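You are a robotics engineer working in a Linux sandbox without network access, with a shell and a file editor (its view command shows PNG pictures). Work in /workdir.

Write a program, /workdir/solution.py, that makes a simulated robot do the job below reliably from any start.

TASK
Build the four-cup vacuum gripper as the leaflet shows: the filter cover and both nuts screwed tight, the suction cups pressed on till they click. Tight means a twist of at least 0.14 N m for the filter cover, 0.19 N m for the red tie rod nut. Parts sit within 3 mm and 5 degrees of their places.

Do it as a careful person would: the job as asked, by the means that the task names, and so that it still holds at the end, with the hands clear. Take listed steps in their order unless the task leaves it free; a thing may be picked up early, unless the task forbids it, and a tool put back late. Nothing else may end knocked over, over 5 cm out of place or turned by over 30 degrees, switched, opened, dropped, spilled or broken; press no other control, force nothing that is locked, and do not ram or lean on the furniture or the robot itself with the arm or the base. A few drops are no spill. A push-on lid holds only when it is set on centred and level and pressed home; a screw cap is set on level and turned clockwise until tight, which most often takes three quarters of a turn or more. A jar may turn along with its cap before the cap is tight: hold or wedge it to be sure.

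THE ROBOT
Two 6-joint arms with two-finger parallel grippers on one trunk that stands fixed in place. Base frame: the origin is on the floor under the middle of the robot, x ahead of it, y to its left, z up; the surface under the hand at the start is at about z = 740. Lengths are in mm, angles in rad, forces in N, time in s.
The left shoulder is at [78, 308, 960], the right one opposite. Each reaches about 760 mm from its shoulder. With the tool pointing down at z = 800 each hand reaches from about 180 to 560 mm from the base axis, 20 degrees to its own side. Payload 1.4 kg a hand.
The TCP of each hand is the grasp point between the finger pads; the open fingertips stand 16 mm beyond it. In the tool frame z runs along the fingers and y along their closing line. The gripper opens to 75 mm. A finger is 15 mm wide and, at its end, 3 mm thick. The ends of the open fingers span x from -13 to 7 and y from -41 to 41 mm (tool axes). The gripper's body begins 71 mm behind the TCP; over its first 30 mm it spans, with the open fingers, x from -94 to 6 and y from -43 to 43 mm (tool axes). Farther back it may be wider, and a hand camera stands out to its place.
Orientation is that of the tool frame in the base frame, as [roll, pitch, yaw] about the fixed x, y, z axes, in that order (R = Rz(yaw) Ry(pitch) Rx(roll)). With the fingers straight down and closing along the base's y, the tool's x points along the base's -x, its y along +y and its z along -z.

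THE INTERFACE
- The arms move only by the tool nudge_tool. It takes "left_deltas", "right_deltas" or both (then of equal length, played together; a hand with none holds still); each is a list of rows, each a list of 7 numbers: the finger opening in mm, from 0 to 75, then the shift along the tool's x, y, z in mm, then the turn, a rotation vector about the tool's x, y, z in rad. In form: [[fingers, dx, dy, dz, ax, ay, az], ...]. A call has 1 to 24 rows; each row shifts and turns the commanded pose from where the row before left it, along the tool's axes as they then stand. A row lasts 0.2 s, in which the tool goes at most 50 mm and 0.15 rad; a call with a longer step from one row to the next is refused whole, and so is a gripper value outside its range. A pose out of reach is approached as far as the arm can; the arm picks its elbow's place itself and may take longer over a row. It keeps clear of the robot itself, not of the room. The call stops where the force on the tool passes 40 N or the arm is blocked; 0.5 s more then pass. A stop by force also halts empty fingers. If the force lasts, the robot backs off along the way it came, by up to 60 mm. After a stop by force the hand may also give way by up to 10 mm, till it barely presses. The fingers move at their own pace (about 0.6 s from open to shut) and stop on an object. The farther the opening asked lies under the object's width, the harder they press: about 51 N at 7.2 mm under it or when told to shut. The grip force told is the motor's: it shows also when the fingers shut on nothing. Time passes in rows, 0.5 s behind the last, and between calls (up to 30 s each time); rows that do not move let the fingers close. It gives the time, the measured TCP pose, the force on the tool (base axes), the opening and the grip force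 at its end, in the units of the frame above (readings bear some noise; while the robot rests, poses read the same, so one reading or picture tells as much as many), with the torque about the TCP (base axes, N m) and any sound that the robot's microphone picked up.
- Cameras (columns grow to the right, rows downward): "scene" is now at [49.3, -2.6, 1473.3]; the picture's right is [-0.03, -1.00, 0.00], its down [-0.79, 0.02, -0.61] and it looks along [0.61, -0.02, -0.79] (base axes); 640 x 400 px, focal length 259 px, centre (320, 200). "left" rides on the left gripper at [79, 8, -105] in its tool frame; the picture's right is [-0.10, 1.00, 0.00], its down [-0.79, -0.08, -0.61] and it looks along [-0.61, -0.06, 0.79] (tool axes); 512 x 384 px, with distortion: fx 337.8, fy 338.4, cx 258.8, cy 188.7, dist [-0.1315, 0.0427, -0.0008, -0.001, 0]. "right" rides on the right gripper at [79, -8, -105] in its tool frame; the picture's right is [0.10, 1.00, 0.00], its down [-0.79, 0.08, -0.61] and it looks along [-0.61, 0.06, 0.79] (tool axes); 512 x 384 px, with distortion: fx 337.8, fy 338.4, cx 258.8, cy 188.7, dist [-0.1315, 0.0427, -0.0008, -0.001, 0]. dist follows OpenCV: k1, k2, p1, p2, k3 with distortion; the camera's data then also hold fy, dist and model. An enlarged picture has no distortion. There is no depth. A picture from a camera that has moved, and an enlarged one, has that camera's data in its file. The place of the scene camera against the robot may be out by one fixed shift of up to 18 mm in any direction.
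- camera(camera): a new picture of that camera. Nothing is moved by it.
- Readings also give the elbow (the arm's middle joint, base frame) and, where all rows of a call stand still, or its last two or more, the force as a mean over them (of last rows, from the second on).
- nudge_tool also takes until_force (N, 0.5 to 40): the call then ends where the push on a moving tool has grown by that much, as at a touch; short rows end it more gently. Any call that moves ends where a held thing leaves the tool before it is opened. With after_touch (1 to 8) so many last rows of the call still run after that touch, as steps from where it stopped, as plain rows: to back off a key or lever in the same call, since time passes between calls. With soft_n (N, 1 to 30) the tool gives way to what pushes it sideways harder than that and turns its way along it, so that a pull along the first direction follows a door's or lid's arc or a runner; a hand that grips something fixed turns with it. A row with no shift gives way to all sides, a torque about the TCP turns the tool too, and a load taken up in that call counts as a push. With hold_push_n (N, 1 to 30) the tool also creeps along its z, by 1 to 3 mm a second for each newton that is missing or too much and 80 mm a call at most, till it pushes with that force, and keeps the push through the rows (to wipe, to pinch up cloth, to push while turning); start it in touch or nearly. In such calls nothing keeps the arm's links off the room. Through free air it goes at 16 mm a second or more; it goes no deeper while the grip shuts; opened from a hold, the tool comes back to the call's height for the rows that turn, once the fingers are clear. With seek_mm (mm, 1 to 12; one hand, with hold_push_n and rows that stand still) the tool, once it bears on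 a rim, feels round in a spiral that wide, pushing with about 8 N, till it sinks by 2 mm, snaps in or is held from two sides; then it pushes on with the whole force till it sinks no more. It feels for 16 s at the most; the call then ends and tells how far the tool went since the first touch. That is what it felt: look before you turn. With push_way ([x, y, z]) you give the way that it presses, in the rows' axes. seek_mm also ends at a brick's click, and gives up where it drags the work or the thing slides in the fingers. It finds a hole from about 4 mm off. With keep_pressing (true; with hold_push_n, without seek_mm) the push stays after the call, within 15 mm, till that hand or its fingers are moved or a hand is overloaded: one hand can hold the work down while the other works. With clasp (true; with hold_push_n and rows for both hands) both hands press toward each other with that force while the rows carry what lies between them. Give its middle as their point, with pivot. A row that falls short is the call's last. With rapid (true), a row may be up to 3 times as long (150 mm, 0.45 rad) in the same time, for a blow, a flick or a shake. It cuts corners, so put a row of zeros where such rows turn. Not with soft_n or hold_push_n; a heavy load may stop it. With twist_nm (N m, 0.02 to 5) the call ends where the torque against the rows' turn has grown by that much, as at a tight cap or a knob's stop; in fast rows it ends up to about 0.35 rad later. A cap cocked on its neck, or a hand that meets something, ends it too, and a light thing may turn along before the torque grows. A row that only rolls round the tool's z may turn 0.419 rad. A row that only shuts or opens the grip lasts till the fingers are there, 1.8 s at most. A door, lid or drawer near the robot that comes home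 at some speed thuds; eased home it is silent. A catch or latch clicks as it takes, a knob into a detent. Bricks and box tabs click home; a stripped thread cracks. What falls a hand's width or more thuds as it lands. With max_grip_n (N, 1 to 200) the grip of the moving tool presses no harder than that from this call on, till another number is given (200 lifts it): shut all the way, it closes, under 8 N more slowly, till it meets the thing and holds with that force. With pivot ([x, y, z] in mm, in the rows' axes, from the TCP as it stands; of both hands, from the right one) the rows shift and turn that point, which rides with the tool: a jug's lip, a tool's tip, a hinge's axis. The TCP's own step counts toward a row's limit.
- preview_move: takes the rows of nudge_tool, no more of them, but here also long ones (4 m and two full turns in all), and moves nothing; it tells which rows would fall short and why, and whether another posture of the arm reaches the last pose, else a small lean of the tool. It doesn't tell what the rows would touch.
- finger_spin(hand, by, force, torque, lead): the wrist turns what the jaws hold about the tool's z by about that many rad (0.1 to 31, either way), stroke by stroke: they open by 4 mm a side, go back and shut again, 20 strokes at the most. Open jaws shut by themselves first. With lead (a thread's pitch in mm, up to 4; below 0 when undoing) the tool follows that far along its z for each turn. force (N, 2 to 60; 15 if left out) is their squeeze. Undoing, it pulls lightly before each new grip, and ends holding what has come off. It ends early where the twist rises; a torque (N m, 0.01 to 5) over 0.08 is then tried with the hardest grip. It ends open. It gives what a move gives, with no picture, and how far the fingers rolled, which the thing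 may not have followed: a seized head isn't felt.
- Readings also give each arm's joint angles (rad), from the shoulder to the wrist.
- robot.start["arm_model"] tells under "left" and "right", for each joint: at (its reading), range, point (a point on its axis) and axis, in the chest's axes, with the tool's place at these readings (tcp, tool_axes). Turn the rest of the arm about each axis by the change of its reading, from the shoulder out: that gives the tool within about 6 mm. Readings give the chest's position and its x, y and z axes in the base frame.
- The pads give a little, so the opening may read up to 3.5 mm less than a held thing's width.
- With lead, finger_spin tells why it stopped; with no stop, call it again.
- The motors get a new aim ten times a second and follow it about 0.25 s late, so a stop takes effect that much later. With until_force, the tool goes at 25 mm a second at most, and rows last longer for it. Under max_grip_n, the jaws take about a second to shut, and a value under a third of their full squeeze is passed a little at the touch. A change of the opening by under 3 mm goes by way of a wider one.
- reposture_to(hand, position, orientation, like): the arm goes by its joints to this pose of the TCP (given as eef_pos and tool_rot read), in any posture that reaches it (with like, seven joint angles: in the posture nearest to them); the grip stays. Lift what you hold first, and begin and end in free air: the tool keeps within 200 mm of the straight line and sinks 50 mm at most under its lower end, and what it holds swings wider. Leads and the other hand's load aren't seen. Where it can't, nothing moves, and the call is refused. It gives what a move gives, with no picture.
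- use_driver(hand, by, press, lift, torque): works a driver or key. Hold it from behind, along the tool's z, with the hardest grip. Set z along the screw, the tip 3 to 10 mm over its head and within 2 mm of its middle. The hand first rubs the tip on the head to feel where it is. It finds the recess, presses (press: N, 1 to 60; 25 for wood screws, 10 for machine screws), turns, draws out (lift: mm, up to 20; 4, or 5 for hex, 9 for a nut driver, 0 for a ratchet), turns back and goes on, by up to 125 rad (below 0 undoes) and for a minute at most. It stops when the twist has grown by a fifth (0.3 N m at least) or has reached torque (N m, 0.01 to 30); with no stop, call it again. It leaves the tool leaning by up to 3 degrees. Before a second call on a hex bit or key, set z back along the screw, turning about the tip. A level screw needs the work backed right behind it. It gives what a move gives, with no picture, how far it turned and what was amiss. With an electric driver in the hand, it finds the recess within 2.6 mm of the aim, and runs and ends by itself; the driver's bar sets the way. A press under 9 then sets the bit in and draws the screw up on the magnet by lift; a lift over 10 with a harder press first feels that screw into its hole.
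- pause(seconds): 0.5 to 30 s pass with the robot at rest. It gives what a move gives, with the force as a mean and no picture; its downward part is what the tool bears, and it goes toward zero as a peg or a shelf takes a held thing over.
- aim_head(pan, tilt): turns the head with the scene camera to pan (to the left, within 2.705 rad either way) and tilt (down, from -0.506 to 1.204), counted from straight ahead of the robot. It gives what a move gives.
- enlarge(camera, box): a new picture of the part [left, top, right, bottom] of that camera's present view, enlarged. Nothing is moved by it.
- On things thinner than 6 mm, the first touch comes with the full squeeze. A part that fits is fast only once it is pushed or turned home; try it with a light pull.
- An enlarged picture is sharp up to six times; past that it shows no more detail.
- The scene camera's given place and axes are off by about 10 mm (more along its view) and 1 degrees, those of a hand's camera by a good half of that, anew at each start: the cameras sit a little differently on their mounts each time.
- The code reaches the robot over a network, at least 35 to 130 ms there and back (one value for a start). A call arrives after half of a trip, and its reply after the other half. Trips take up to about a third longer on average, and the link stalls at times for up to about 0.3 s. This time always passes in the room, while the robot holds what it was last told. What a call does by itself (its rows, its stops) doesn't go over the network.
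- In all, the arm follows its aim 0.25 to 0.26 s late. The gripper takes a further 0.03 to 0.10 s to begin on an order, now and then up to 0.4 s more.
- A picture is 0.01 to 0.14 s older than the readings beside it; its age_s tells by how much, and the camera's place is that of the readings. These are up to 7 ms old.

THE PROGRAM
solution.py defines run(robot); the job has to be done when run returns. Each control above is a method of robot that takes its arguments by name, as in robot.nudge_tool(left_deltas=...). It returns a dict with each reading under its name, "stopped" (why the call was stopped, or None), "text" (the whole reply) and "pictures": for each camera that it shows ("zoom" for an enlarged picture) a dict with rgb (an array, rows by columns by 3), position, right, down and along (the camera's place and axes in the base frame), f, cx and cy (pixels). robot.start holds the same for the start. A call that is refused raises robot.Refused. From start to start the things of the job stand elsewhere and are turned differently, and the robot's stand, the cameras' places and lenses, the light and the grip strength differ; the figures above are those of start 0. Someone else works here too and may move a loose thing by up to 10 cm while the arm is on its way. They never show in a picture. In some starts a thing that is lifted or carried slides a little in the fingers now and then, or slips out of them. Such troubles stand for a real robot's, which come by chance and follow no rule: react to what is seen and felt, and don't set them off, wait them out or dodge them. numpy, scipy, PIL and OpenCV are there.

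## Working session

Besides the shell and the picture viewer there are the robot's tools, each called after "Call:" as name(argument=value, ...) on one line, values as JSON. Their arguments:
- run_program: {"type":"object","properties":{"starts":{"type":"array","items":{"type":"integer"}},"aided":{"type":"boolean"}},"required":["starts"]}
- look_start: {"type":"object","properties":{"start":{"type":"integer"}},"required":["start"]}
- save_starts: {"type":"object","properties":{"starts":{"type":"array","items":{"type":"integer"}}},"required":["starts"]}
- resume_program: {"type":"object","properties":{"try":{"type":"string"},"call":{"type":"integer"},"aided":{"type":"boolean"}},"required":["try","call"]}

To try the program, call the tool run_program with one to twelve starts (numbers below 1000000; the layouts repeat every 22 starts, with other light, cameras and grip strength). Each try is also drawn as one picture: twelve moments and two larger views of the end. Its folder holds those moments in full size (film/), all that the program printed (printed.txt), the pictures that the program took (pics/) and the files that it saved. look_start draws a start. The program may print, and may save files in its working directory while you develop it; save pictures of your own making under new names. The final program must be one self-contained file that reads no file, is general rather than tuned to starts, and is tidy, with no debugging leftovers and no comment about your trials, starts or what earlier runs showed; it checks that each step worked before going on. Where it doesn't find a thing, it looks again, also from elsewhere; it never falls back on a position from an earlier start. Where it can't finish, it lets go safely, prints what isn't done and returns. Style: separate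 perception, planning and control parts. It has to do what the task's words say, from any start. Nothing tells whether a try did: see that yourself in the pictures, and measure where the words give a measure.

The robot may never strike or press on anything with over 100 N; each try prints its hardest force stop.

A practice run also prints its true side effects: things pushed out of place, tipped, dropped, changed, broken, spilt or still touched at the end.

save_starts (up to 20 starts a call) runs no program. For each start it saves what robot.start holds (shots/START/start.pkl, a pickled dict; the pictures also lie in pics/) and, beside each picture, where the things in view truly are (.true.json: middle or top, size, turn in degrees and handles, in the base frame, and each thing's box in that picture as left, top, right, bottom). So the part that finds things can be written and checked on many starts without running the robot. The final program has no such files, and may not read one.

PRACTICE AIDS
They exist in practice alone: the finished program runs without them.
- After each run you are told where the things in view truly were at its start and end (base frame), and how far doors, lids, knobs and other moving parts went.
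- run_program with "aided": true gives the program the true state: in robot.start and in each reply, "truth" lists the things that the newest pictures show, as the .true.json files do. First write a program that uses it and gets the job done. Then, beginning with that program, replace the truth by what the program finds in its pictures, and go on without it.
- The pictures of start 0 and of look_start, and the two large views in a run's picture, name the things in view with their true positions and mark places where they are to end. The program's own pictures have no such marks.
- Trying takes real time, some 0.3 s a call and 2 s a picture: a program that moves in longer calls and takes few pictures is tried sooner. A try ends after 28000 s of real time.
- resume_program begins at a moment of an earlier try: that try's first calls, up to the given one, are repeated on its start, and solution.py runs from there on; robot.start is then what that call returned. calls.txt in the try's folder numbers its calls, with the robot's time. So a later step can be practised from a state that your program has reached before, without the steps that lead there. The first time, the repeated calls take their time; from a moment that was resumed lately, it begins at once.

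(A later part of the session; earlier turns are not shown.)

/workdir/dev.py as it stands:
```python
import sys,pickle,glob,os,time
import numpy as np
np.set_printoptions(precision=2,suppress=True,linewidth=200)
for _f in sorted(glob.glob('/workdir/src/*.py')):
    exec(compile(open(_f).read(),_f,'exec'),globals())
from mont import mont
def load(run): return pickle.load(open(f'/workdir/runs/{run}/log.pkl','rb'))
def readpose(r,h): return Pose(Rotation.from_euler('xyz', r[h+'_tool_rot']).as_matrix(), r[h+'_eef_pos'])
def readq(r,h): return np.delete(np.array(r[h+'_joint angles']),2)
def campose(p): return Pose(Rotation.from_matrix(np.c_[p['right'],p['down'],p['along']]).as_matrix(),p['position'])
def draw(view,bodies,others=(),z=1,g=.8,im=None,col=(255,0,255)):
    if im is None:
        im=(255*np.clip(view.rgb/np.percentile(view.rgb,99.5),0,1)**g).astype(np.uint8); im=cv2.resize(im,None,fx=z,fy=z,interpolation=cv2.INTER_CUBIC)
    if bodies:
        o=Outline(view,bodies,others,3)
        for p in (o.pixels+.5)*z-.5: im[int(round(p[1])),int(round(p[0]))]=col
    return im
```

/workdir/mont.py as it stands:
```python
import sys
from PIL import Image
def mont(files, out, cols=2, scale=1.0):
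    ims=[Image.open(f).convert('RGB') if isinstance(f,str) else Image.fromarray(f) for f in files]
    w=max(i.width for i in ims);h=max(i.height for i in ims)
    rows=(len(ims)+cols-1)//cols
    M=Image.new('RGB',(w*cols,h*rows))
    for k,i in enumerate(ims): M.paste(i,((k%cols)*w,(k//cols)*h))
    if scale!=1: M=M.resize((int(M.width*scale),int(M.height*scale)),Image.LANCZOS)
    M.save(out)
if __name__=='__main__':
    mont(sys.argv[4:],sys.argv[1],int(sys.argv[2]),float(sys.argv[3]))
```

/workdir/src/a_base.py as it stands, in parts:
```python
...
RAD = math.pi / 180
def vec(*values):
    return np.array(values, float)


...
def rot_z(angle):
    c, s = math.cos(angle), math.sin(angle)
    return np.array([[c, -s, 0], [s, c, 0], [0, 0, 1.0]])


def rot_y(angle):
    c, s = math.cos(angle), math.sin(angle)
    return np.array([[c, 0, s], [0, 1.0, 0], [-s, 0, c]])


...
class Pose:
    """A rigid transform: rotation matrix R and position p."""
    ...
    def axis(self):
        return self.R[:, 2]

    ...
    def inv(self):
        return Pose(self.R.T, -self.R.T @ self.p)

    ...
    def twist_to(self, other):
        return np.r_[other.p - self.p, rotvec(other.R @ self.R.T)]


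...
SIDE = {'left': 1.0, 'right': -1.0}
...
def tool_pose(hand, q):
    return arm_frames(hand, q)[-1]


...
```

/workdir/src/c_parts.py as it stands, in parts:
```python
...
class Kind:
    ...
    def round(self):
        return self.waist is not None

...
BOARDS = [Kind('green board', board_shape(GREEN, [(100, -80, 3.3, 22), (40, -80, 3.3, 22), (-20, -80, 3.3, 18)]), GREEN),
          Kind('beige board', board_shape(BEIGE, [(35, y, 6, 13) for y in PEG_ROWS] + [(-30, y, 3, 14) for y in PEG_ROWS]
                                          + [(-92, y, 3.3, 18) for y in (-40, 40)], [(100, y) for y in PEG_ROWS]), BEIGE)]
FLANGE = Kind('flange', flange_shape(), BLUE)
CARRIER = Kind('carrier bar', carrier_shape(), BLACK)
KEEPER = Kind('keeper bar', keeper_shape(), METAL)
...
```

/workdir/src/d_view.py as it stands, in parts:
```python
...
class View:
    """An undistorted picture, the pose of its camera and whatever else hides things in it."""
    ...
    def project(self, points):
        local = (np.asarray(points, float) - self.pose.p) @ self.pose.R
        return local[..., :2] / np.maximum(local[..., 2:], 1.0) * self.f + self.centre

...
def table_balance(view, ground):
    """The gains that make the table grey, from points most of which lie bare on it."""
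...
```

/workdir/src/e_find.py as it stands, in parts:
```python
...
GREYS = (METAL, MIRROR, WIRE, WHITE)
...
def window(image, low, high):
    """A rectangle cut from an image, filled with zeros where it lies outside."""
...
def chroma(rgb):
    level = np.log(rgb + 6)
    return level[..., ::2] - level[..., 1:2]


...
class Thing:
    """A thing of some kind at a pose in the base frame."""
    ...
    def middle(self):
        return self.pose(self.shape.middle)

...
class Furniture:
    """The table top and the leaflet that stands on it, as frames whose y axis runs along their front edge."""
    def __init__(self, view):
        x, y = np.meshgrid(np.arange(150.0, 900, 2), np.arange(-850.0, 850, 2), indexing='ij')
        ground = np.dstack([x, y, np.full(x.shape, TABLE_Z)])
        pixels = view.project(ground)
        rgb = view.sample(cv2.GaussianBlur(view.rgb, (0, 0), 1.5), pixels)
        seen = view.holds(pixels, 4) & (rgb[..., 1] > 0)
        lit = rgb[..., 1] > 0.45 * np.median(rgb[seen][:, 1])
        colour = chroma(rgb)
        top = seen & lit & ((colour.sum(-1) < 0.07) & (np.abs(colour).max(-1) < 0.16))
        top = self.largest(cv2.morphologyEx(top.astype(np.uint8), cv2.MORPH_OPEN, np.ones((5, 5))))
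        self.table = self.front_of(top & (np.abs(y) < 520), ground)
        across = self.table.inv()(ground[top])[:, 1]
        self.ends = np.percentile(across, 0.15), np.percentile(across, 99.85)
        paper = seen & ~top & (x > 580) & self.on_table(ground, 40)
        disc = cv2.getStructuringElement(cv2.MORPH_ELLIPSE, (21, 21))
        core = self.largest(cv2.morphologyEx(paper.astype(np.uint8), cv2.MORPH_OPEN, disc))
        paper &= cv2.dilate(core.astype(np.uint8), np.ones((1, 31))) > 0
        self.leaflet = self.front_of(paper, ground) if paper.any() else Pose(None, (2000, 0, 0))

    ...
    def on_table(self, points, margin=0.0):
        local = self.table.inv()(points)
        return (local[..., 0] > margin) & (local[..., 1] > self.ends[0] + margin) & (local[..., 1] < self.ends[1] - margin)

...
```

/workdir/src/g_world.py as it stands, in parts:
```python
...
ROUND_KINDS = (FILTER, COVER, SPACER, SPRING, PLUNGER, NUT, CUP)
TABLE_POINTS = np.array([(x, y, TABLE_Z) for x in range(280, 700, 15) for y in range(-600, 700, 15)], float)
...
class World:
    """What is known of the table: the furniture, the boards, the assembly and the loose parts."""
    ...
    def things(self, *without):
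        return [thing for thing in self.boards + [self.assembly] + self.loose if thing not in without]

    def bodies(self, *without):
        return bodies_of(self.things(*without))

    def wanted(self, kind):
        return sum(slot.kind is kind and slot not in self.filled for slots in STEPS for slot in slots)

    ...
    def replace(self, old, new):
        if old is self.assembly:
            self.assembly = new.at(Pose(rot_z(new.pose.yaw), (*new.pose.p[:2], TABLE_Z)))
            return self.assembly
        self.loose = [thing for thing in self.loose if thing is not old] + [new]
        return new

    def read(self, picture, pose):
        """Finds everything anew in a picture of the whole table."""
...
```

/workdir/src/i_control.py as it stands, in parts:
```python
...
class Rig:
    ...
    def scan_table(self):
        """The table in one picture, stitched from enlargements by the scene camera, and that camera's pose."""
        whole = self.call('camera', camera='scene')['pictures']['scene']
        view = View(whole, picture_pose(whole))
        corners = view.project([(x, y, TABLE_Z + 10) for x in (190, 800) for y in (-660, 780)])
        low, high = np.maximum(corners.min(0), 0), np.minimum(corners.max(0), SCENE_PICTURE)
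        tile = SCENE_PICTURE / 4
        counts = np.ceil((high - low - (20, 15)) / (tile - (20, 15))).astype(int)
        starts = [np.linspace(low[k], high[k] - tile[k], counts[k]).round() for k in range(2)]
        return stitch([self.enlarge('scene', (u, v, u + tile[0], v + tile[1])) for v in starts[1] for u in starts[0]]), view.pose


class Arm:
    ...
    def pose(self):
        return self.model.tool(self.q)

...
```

```bash
cd /workdir && cat runs/011_start0/o.txt runs/011_start1/o.txt; cat > tmp/scan.py <<'E'
from dev import *
def scan(k):
    f=glob.glob(f'/workdir/runs/01[12]_start{k}/scan.pkl')[0]; pic,R,p=pickle.load(open(f,'rb')); pic['rgb']=pic['rgb'].astype(np.float32); return pic,Pose(R,p)
KINDS={k.name:k for k in BOARDS+[FLANGE,CARRIER,KEEPER]+list(ROUND_KINDS)}
def dump_world(w): return dict(fur=w.furniture.__dict__,scene=w.scene_pose,things=[(t.kind.name,t.pose) for t in w.things()])
def load_world(k):
    d=pickle.load(open(f'/workdir/tmp/world{k}.pkl','rb')); w=World(); w.furniture=Furniture.__new__(Furniture); w.furniture.__dict__.update(d['fur']); w.scene_pose=d['scene']
    T=[Thing(KINDS[n],p) for n,p in d['things']]; w.boards,w.assembly,w.loose=T[:2],T[2],T[3:]; return w
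if __name__=='__main__':
    for k in map(int,sys.argv[1:]):
        t0=time.time(); w=World(); v=w.read(*scan(k)); pickle.dump(dump_world(w),open(f'tmp/world{k}.pkl','wb'))
        print(k,'%.0fs'%(time.time()-t0),'front %.0f'%w.furniture.table.p[0],np.round(w.furniture.ends),'leaflet',w.furniture.leaflet.p[:2].round(),[(kd.name,sum(t.kind is kd for t in w.loose)) for kd in ROUND_KINDS+(CARRIER,KEEPER) if sum(t.kind is kd for t in w.loose)!=w.wanted(kd)],[(t.kind.name,'lying' if t.lying else 'inv') for t in w.loose if t.lying or t.inverted])
        cv2.imwrite(f'tmp/scan{k}.jpg',draw(v,w.bodies())[...,::-1],[1,92])
E
```

```text
0 0 [319.5, -441.1, 1131.7] [ 210.8 -384.9 1178.9] [  79.27   -8.48 -104.14]
0 1 [319.4, -441.2, 1131.6] [ 210.7 -384.9 1178.9] [  79.37   -8.4  -104.18]
0 2 [319.4, -441.2, 1131.6] [ 210.7 -384.9 1178.9] [  79.37   -8.4  -104.18]
1 0 [329.1, -432.4, 1110.9] [ 220.1 -375.8 1158.2] [  79.72   -8.3  -104.39]
1 1 [329.1, -432.4, 1110.8] [ 220.1 -375.8 1158.2] [  79.67   -8.29 -104.48]
1 2 [329.1, -432.4, 1110.8] [ 220.1 -375.8 1158.2] [  79.67   -8.29 -104.48]
2 0 [340.1, -422.6, 1091.0] [ 230.9 -366.2 1138.5] [  79.36   -8.57 -104.84]
2 1 [340.0, -422.6, 1091.0] [ 230.8 -366.2 1138.5] [  79.36   -8.57 -104.84]
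2 2 [340.0, -422.6, 1091.0] [ 230.8 -366.2 1138.5] [  79.36   -8.57 -104.84]
0 0 [317.5, -442.4, 1129.7] [ 209.8 -384.9 1176.7] [  79.22   -7.09 -103.87]
0 1 [317.5, -442.4, 1129.6] [ 209.8 -384.9 1176.7] [  79.17   -7.09 -103.95]
0 2 [317.5, -442.4, 1129.6] [ 209.8 -384.9 1176.7] [  79.17   -7.09 -103.95]
1 0 [328.2, -432.7, 1110.6] [ 220.3 -375.2 1157.6] [  79.16   -7.2  -104.12]
1 1 [328.2, -432.7, 1110.6] [ 220.3 -375.2 1157.6] [  79.16   -6.99 -104.13]
1 2 [328.2, -432.7, 1110.6] [ 220.3 -375.2 1157.5] [  79.21   -6.99 -104.05]
2 0 [338.4, -422.3, 1089.9] [ 230.8 -364.5 1136.8] [  79.12   -6.79 -103.98]
2 1 [338.3, -422.3, 1089.8] [ 230.8 -364.5 1136.8] [  79.21   -6.73 -103.86]
2 2 [338.3, -422.3, 1089.8] [ 230.8 -364.5 1136.8] [  79.21   -6.73 -103.86]
```

```bash
cd /workdir && (./py tmp/scan.py 0 1 2 3 4 5 6 7 8 9 > tmp/o1.txt 2>&1 & ./py tmp/scan.py 10 11 12 13 14 15 16 17 18 19 > tmp/o2.txt 2>&1; wait; cat tmp/o1.txt tmp/o2.txt); cat > tmp/a.py <<'E'
from dev import *
L=load('007_start3')
for h in SIDE:
    C=[p for p in L if p['tag']=='cal' and p['cam']==h]
    M=[readpose(p['read'],h).inv()*campose(p) for p in C]; M0=Pose(M[0].R,np.mean([m.p for m in M],0))
    a=np.array([tool_pose(h,readq(p['read'],h)).twist_to(readpose(p['read'],h)) for p in C]); b=np.array([(tool_pose(h,readq(p['read'],h))*M0).twist_to(campose(p)) for p in C]); c=np.array([(readpose(p['read'],h)*M0).twist_to(campose(p)) for p in C])
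    for x in (a,b,c): print(h,x.std(0)*[1,1,1,1e3,1e3,1e3])
E
./py tmp/a.py
```

```text
0 6s front 236 [-718.  681.] leaflet [673. -89.] [] [('suction cup', 'lying')]
Traceback (most recent call last):
  File "/workdir/tmp/scan.py", line 11, in <module>
    t0=time.time(); w=World(); v=w.read(*scan(k)); pickle.dump(dump_world(w),open(f'tmp/world{k}.pkl','wb'))
                                 ~~~~~~^^^^^^^^^^
  File "/workdir/src/g_world.py", line 56, in read
    raise Setback('the flange or a board is not in view')
dev.Setback: the flange or a board is not in view
10 8s front 205 [-566.  834.] leaflet [666. 173.] [('spacer', 3)] [('spacer', 'lying')]
11 5s front 252 [-656.  744.] leaflet [709.  47.] [] []
12 5s front 293 [-637.  763.] leaflet [747. 127.] [('spacer', 3)] [('spacer', 'lying')]
13 5s front 246 [-702.  698.] leaflet [696. -13.] [] [('suction cup', 'inv')]
14 6s front 300 [-699.  700.] leaflet [751. -28.] [] [('spring', 'lying')]
15 6s front 316 [-684.  715.] leaflet [761.  70.] [] []
16 7s front 225 [-618.  783.] leaflet [684.  54.] [] [('plunger', 'lying'), ('plunger', 'lying'), ('spring', 'lying')]
17 6s front 195 [-682.  723.] leaflet [614. 153.] [] [('suction cup', 'lying')]
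18 6s front 215 [-697.  704.] leaflet [652.  36.] [] [('suction cup', 'lying'), ('nut', 'lying')]
19 7s front 254 [-506.  868.] leaflet [705. 218.] [] [('spring', 'lying')]
left [0.28 0.2  0.28 0.81 1.17 0.8 ]
left [0.25 0.47 0.33 1.07 1.41 0.97]
left [0.3  0.48 0.27 0.96 1.08 1.  ]
right [0.24 0.25 0.24 0.9  1.09 1.12]
right [0.45 0.41 0.24 1.17 1.54 1.28]
right [0.43 0.34 0.26 1.26 1.41 1.21]
```

```bash
cd /workdir && (./py tmp/scan.py 2 3 4 5 > tmp/o1.txt 2>&1 & ./py tmp/scan.py 6 7 8 9 > tmp/o2.txt 2>&1; wait; cat tmp/o1.txt tmp/o2.txt); cat > tmp/a.py <<'E'
exec(open('tmp/scan.py').read().split("if __name__")[0])
pic,P=scan(1); v=View(pic,P); b=table_balance(v,TABLE_POINTS); print(b); v=View(pic,P,b); f=Furniture(v); print(f.table.p,f.ends,f.leaflet.p)
cv2.imwrite('tmp/a.png',cv2.resize(draw(v,[]),None,fx=.7,fy=.7,interpolation=cv2.INTER_AREA)[...,::-1])
for pt in [(450,330,748),(500,-280,748),(300,250,740),(600,560,740),(300,-500,740),(650,200,740)]:
    u=v.project(vec(*pt)).astype(int); c=np.median(v.rgb[u[1]-8:u[1]+8,u[0]-8:u[0]+8].reshape(-1,3),0); print(pt,c,c/b,chroma(c))
E
./py tmp/a.py
```

```text
2 6s front 254 [-669.  730.] leaflet [694. 151.] [] [('plunger', 'lying'), ('spring', 'lying')]
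3 5s front 279 [-657.  742.] leaflet [725.  75.] [] []
4 6s front 316 [-799.  599.] leaflet [758.  39.] [] [('nut', 'inv')]
5 5s front 212 [-725.  673.] leaflet [663. -29.] [] [('spring', 'lying')]
6 7s front 250 [-559.  842.] leaflet [704. 125.] [('spacer', 3)] [('spacer', 'lying'), ('spring', 'lying')]
7 6s front 278 [-682.  718.] leaflet [729.  31.] [('filter element', 2), ('spacer', 3)] [('spacer', 'lying'), ('filter element', 'lying')]
8 6s front 251 [-574.  827.] leaflet [695. 115.] [] [('spring', 'lying')]
9 6s front 287 [-600.  802.] leaflet [729.  68.] [('spring', 3)] [('suction cup', 'lying')]
[1.05 1.   1.12]
[318.19 -43.   740.  ] (np.float64(-604.379981799911), np.float64(815.0161790002467)) [582.26  74.   740.  ]
(450, 330, 748) [70.88 73.81 69.2 ] [67.56 73.81 61.83] [-0.04 -0.06]
(500, -280, 748) [217.69 190.88 177.67] [207.5  190.88 158.75] [ 0.13 -0.07]
(300, 250, 740) [39.24 35.34 34.89] [37.41 35.34 31.17] [ 0.09 -0.01]
(600, 560, 740) [162.48 163.12 162.84] [154.87 163.12 145.5 ] [-0. -0.]
(300, -500, 740) [88.12 80.94 81.28] [84.   80.94 72.63] [0.08 0.  ]
(650, 200, 740) [164.84 165.   166.06] [157.13 165.   148.37] [-0.    0.01]
```

View /workdir/tmp/a.png

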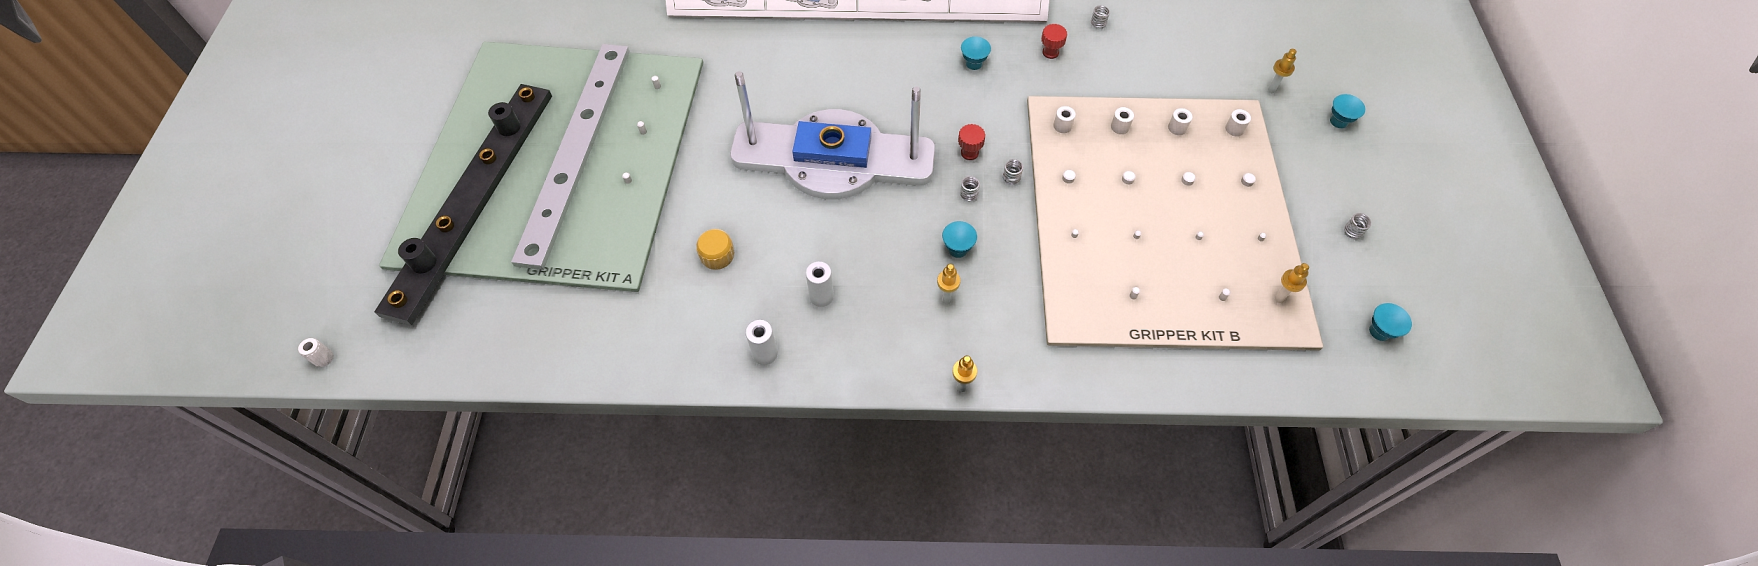

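```bash
cd /workdir && python3 - <<'E'
s=open('/workdir/src/e_find.py').read()
s=s.replace("paper = seen & ~top & (x > 580) & self.on_table(ground, 40)","paper = seen & ~top & (self.table.inv()(ground)[..., 0] > 405) & self.on_table(ground, 40)")
open('/workdir/src/e_find.py','w').write(s)
s=open('/workdir/src/i_control.py').read()
s=s.replace("for x in (190, 800)","for x in (185, 860)")
open('/workdir/src/i_control.py','w').write(s)
E
cat > tmp/a.py <<'E'
exec(open('tmp/scan.py').read().split("if __name__")[0])
out=[]
_f=find_round_parts
def find_round_parts(*a):
    global F; F=_f(*a); return F
for k in map(int,sys.argv[1:]):
    w=World(); v=w.read(*scan(k)); pickle.dump(dump_world(w),open(f'tmp/world{k}.pkl','wb')); crops=[]
    f=w.furniture; print(k,'leaflet in table',f.table.inv()(f.leaflet.p)[:2]-(0,np.mean(f.ends)),f.leaflet.yaw/RAD-f.table.yaw/RAD,np.ptp(f.ends))
    im=draw(v,[]); 
    for s in F:
        if s.thing.kind.material in GREYS:
            print('   >',s.thing.kind.name,s.thing.middle.round(),'%.1f'%s.thing.pose.axis[2],'w %.0f sh %.2f su %.2f'%(s.worth,s.share,s.fit.support))
            c=v.project(s.thing.middle).astype(int); crops.append(cv2.resize(np.dstack([window(im[...,i],c-35,c+35) for i in range(3)]),None,fx=2.5,fy=2.5,interpolation=cv2.INTER_CUBIC))
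    out.append(np.clip(np.hstack(crops[:10]),0,255).astype(np.uint8))
w=max(o.shape[1] for o in out)
cv2.imwrite('tmp/a.png',np.vstack([np.pad(o,((0,0),(0,w-o.shape[1]),(0,0))) for o in out])[...,::-1])
E
cp tmp/a.py tmp/greys.py; ./py tmp/greys.py 1 5 7 9 12 14
```

```text
1 leaflet in table [1683.98  -29.65] 0.8795144709496834 1399.7547127797975Traceback (most recent call last):
  File "/workdir/tmp/greys.py", line 10, in <module>
    for s in F:
             ^
NameError: name 'F' is not defined. Did you mean: 'f'?
```

View /workdir/tmp/a.png

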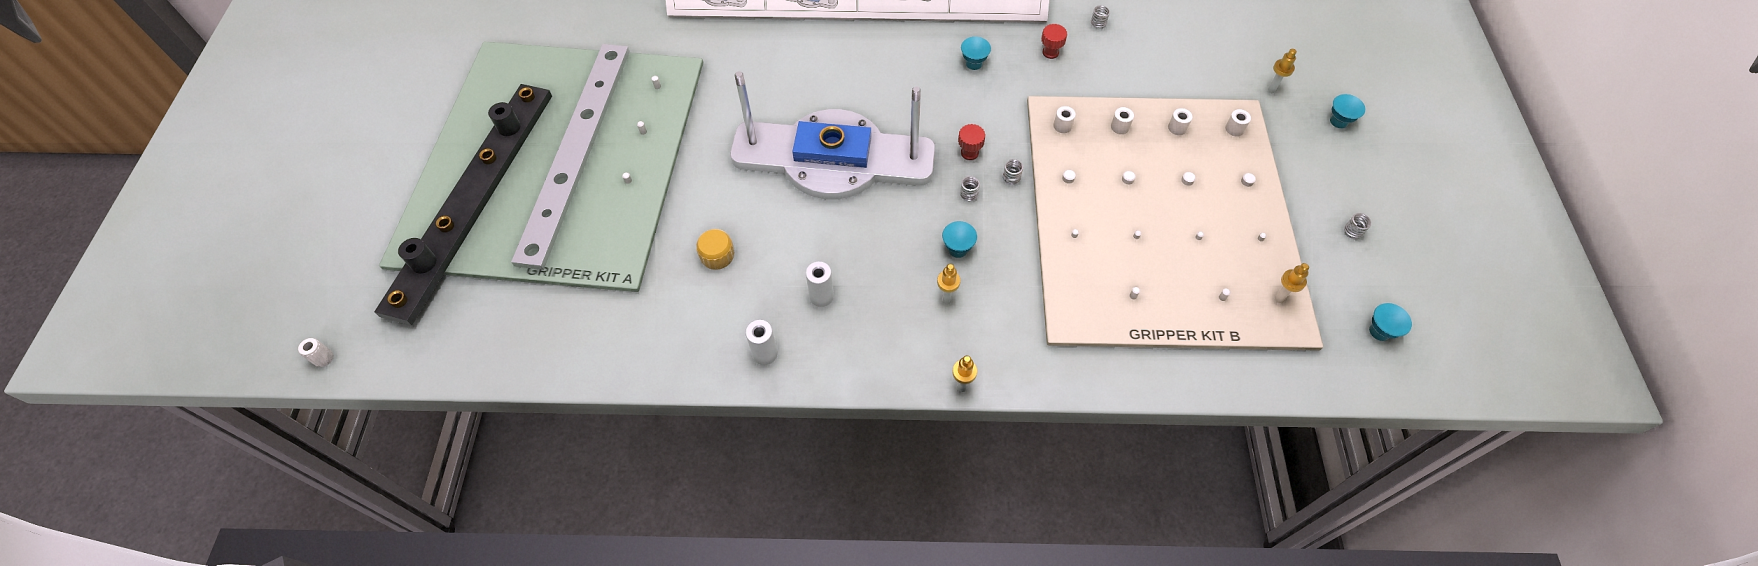

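```bash
cd /workdir && sed -i 's/^for k in map/import dev; dev.find_round_parts=find_round_parts\nfor k in map/' tmp/greys.py && ./py tmp/greys.py 5 7 9 12 14 17
```

```text
5 leaflet in table [451.32   7.83] 2.6455407293897166 1398.8383132319445
   > spacer [583.  79. 762.] 1.0 w 1165 sh 0.43 su 0.74
   > spring [ 549. -398.  758.] 1.0 w 973 sh 0.61 su 0.76
   > spacer [281. -22. 762.] 1.0 w 923 sh 0.44 su 0.67
   > spring [ 520. -547.  749.] 0.1 w 858 sh 0.51 su 0.74
   > spring [ 242. -419.  750.] 1.0 w 743 sh 0.55 su 0.69
   > spring [ 674. -349.  750.] 1.0 w 735 sh 0.51 su 0.76
   > filter element [307.  52. 753.] 1.0 w 650 sh 0.40 su 0.86
7 leaflet in table [451.79 -28.2 ] -5.660210944089236 1400.0198221276996
   > spacer [580. 276. 770.] 1.0 w 1159 sh 0.51 su 0.60
   > spacer [412. 496. 762.] 1.0 w 1094 sh 0.41 su 0.70
   > spacer [761. 261. 751.] 0.1 w 968 sh 0.50 su 0.59
   > spring [ 558. -411.  750.] 1.0 w 840 sh 0.58 su 0.69
   > filter element [578. 325. 761.] 1.0 w 830 sh 0.52 su 0.82
   > spring [ 347. -298.  758.] 1.0 w 797 sh 0.63 su 0.71
   > spring [321. -88. 750.] 1.0 w 784 sh 0.65 su 0.74
   > spring [319. -49. 750.] 1.0 w 766 sh 0.62 su 0.75
   > filter element [620. -10. 748.] 0.0 w 536 sh 0.24 su 0.74
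9 leaflet in table [440.02  10.68] -3.32206891231108 1402.5916180441607
   > spacer [473. 546. 762.] 1.0 w 1314 sh 0.53 su 0.65
   > spacer [676.  78. 762.] 1.0 w 1177 sh 0.45 su 0.71
   > spring [604. -77. 750.] 1.0 w 911 sh 0.55 su 0.76
   > filter element [387. 287. 761.] 1.0 w 822 sh 0.64 su 0.80
   > spring [ 307. -211.  750.] 1.0 w 695 sh 0.56 su 0.68
   > spring [ 327. -362.  750.] 1.0 w 615 sh 0.47 su 0.64
12 leaflet in table [454.82  38.15] 15.671808063980396 1400.0743974722045
   > spacer [528. 353. 770.] 1.0 w 972 sh 0.34 su 0.73
   > spring [590.   8. 750.] 1.0 w 948 sh 0.64 su 0.80
   > spring [ 548. -307.  758.] 1.0 w 917 sh 0.68 su 0.77
   > spacer [460. 358. 770.] 1.0 w 784 sh 0.28 su 0.68
   > spring [439. -19. 750.] 1.0 w 766 sh 0.63 su 0.72
   > spring [432. -70. 750.] 1.0 w 730 sh 0.56 su 0.73
   > filter element [658. 353. 753.] 1.0 w 712 sh 0.29 su 0.88
14 leaflet in table [450.69 -12.19] -0.21513283232353841 1399.5378077465605
   > spacer [487. 289. 770.] 1.0 w 1314 sh 0.50 su 0.73
   > spacer [414.  99. 762.] 1.0 w 1258 sh 0.49 su 0.76
   > spring [ 407. -303.  758.] 1.0 w 1040 sh 0.77 su 0.74
   > spring [ 330. -373.  750.] 1.0 w 931 sh 0.69 su 0.73
   > spring [ 722. -482.  749.] 0.0 w 929 sh 0.69 su 0.76
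   > spring [ 325. -263.  750.] 1.0 w 903 sh 0.72 su 0.70
   > filter element [371.  69. 753.] 1.0 w 748 sh 0.46 su 0.89
17 leaflet in table [419.51 131.55] -3.489888529991666 1405.0779505176213
   > spacer [329. 105. 762.] 1.0 w 1129 sh 0.54 su 0.68
   > spacer [240. 214. 770.] 1.0 w 1096 sh 0.56 su 0.65
   > spring [ 283. -106.  750.] 1.0 w 786 sh 0.58 su 0.79
   > spring [ 654. -252.  750.] 1.0 w 723 sh 0.51 su 0.68
   > filter element [328. 493. 753.] 1.0 w 705 sh 0.44 su 0.81
   > spring [ 302. -334.  758.] 1.0 w 638 sh 0.39 su 0.73
   > spring [251.  12. 750.] 1.0 w 582 sh 0.55 su 0.64
```

View /workdir/tmp/a.png

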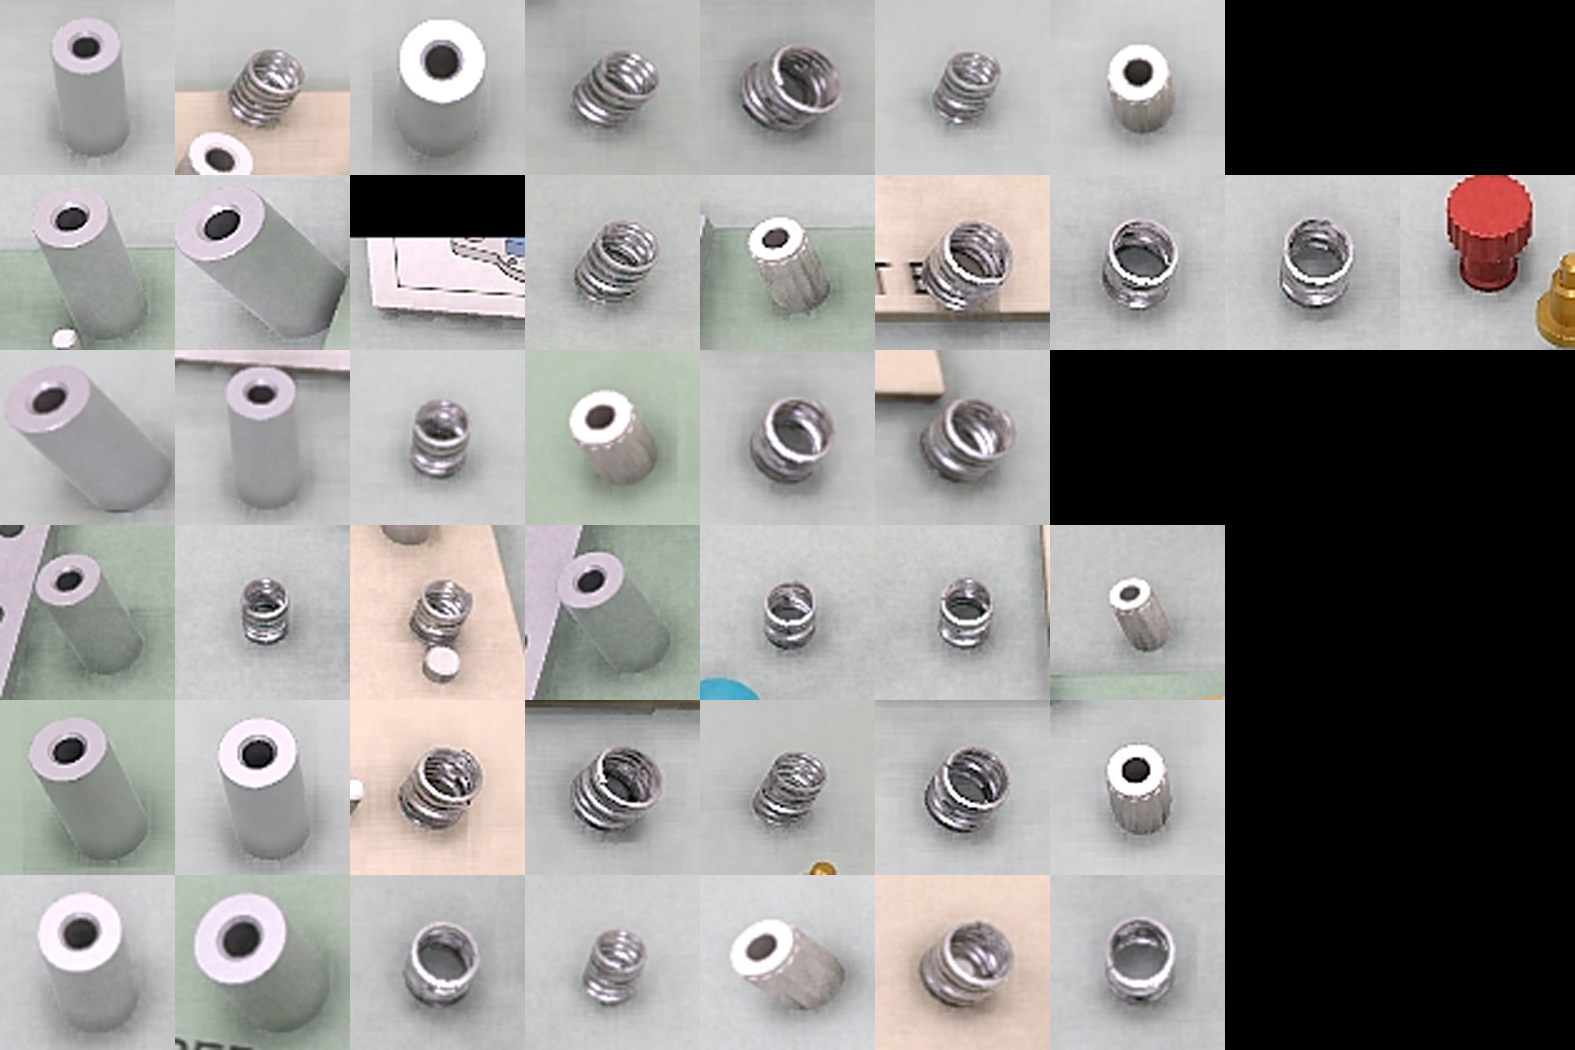

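```bash
cd /workdir && cat > tmp/a.py <<'E'
from dev import *
import json
j=json.load(open('runs/001_start0/pics/001_zoom.json')); print({k:v for k,v in j.items() if k!='things'})
j=j.get('camera',j)
pic=dict(rgb=cv2.imread('runs/001_start0/pics/001_zoom.png')[...,::-1],f=j['f'],cx=j['cx'],cy=j['cy']); v=View(pic,campose({k:np.array(j[k]) for k in('right','down','along','position')}))
px=np.array([(57,69),(578,32),(563,385)],float)
j2=json.load(open('runs/001_start0/pics/004_zoom.json'));
def corners(x):
    P=Pose(rot_z(x[2])@rot_y(x[3]),(x[0],x[1],740)); return P([(0,212,x[4]),(0,-212,x[4]),(0,-212,0)])
r=least_squares(lambda x:(v.project(corners(x))-px).ravel(),[690,-80,0,.3,300]); print(r.x,r.x[2:4]/RAD,r.fun)
E
./py tmp/a.py
```

```text
{'position': [49.3, -2.6, 1473.3], 'right': [-0.027, -0.9996, 0.0], 'down': [-0.7886, 0.0213, -0.6146], 'along': [0.6143, -0.0166, -0.7889], 'f': 1037.1, 'cx': 260.0, 'cy': 460.0, 'age_s': 0.119}
[675.12 -93.62   0.12   0.49 313.78] [ 6.75 28.03] [ 3.19  2.    0.22 -2.5  -4.09  1.77]
```

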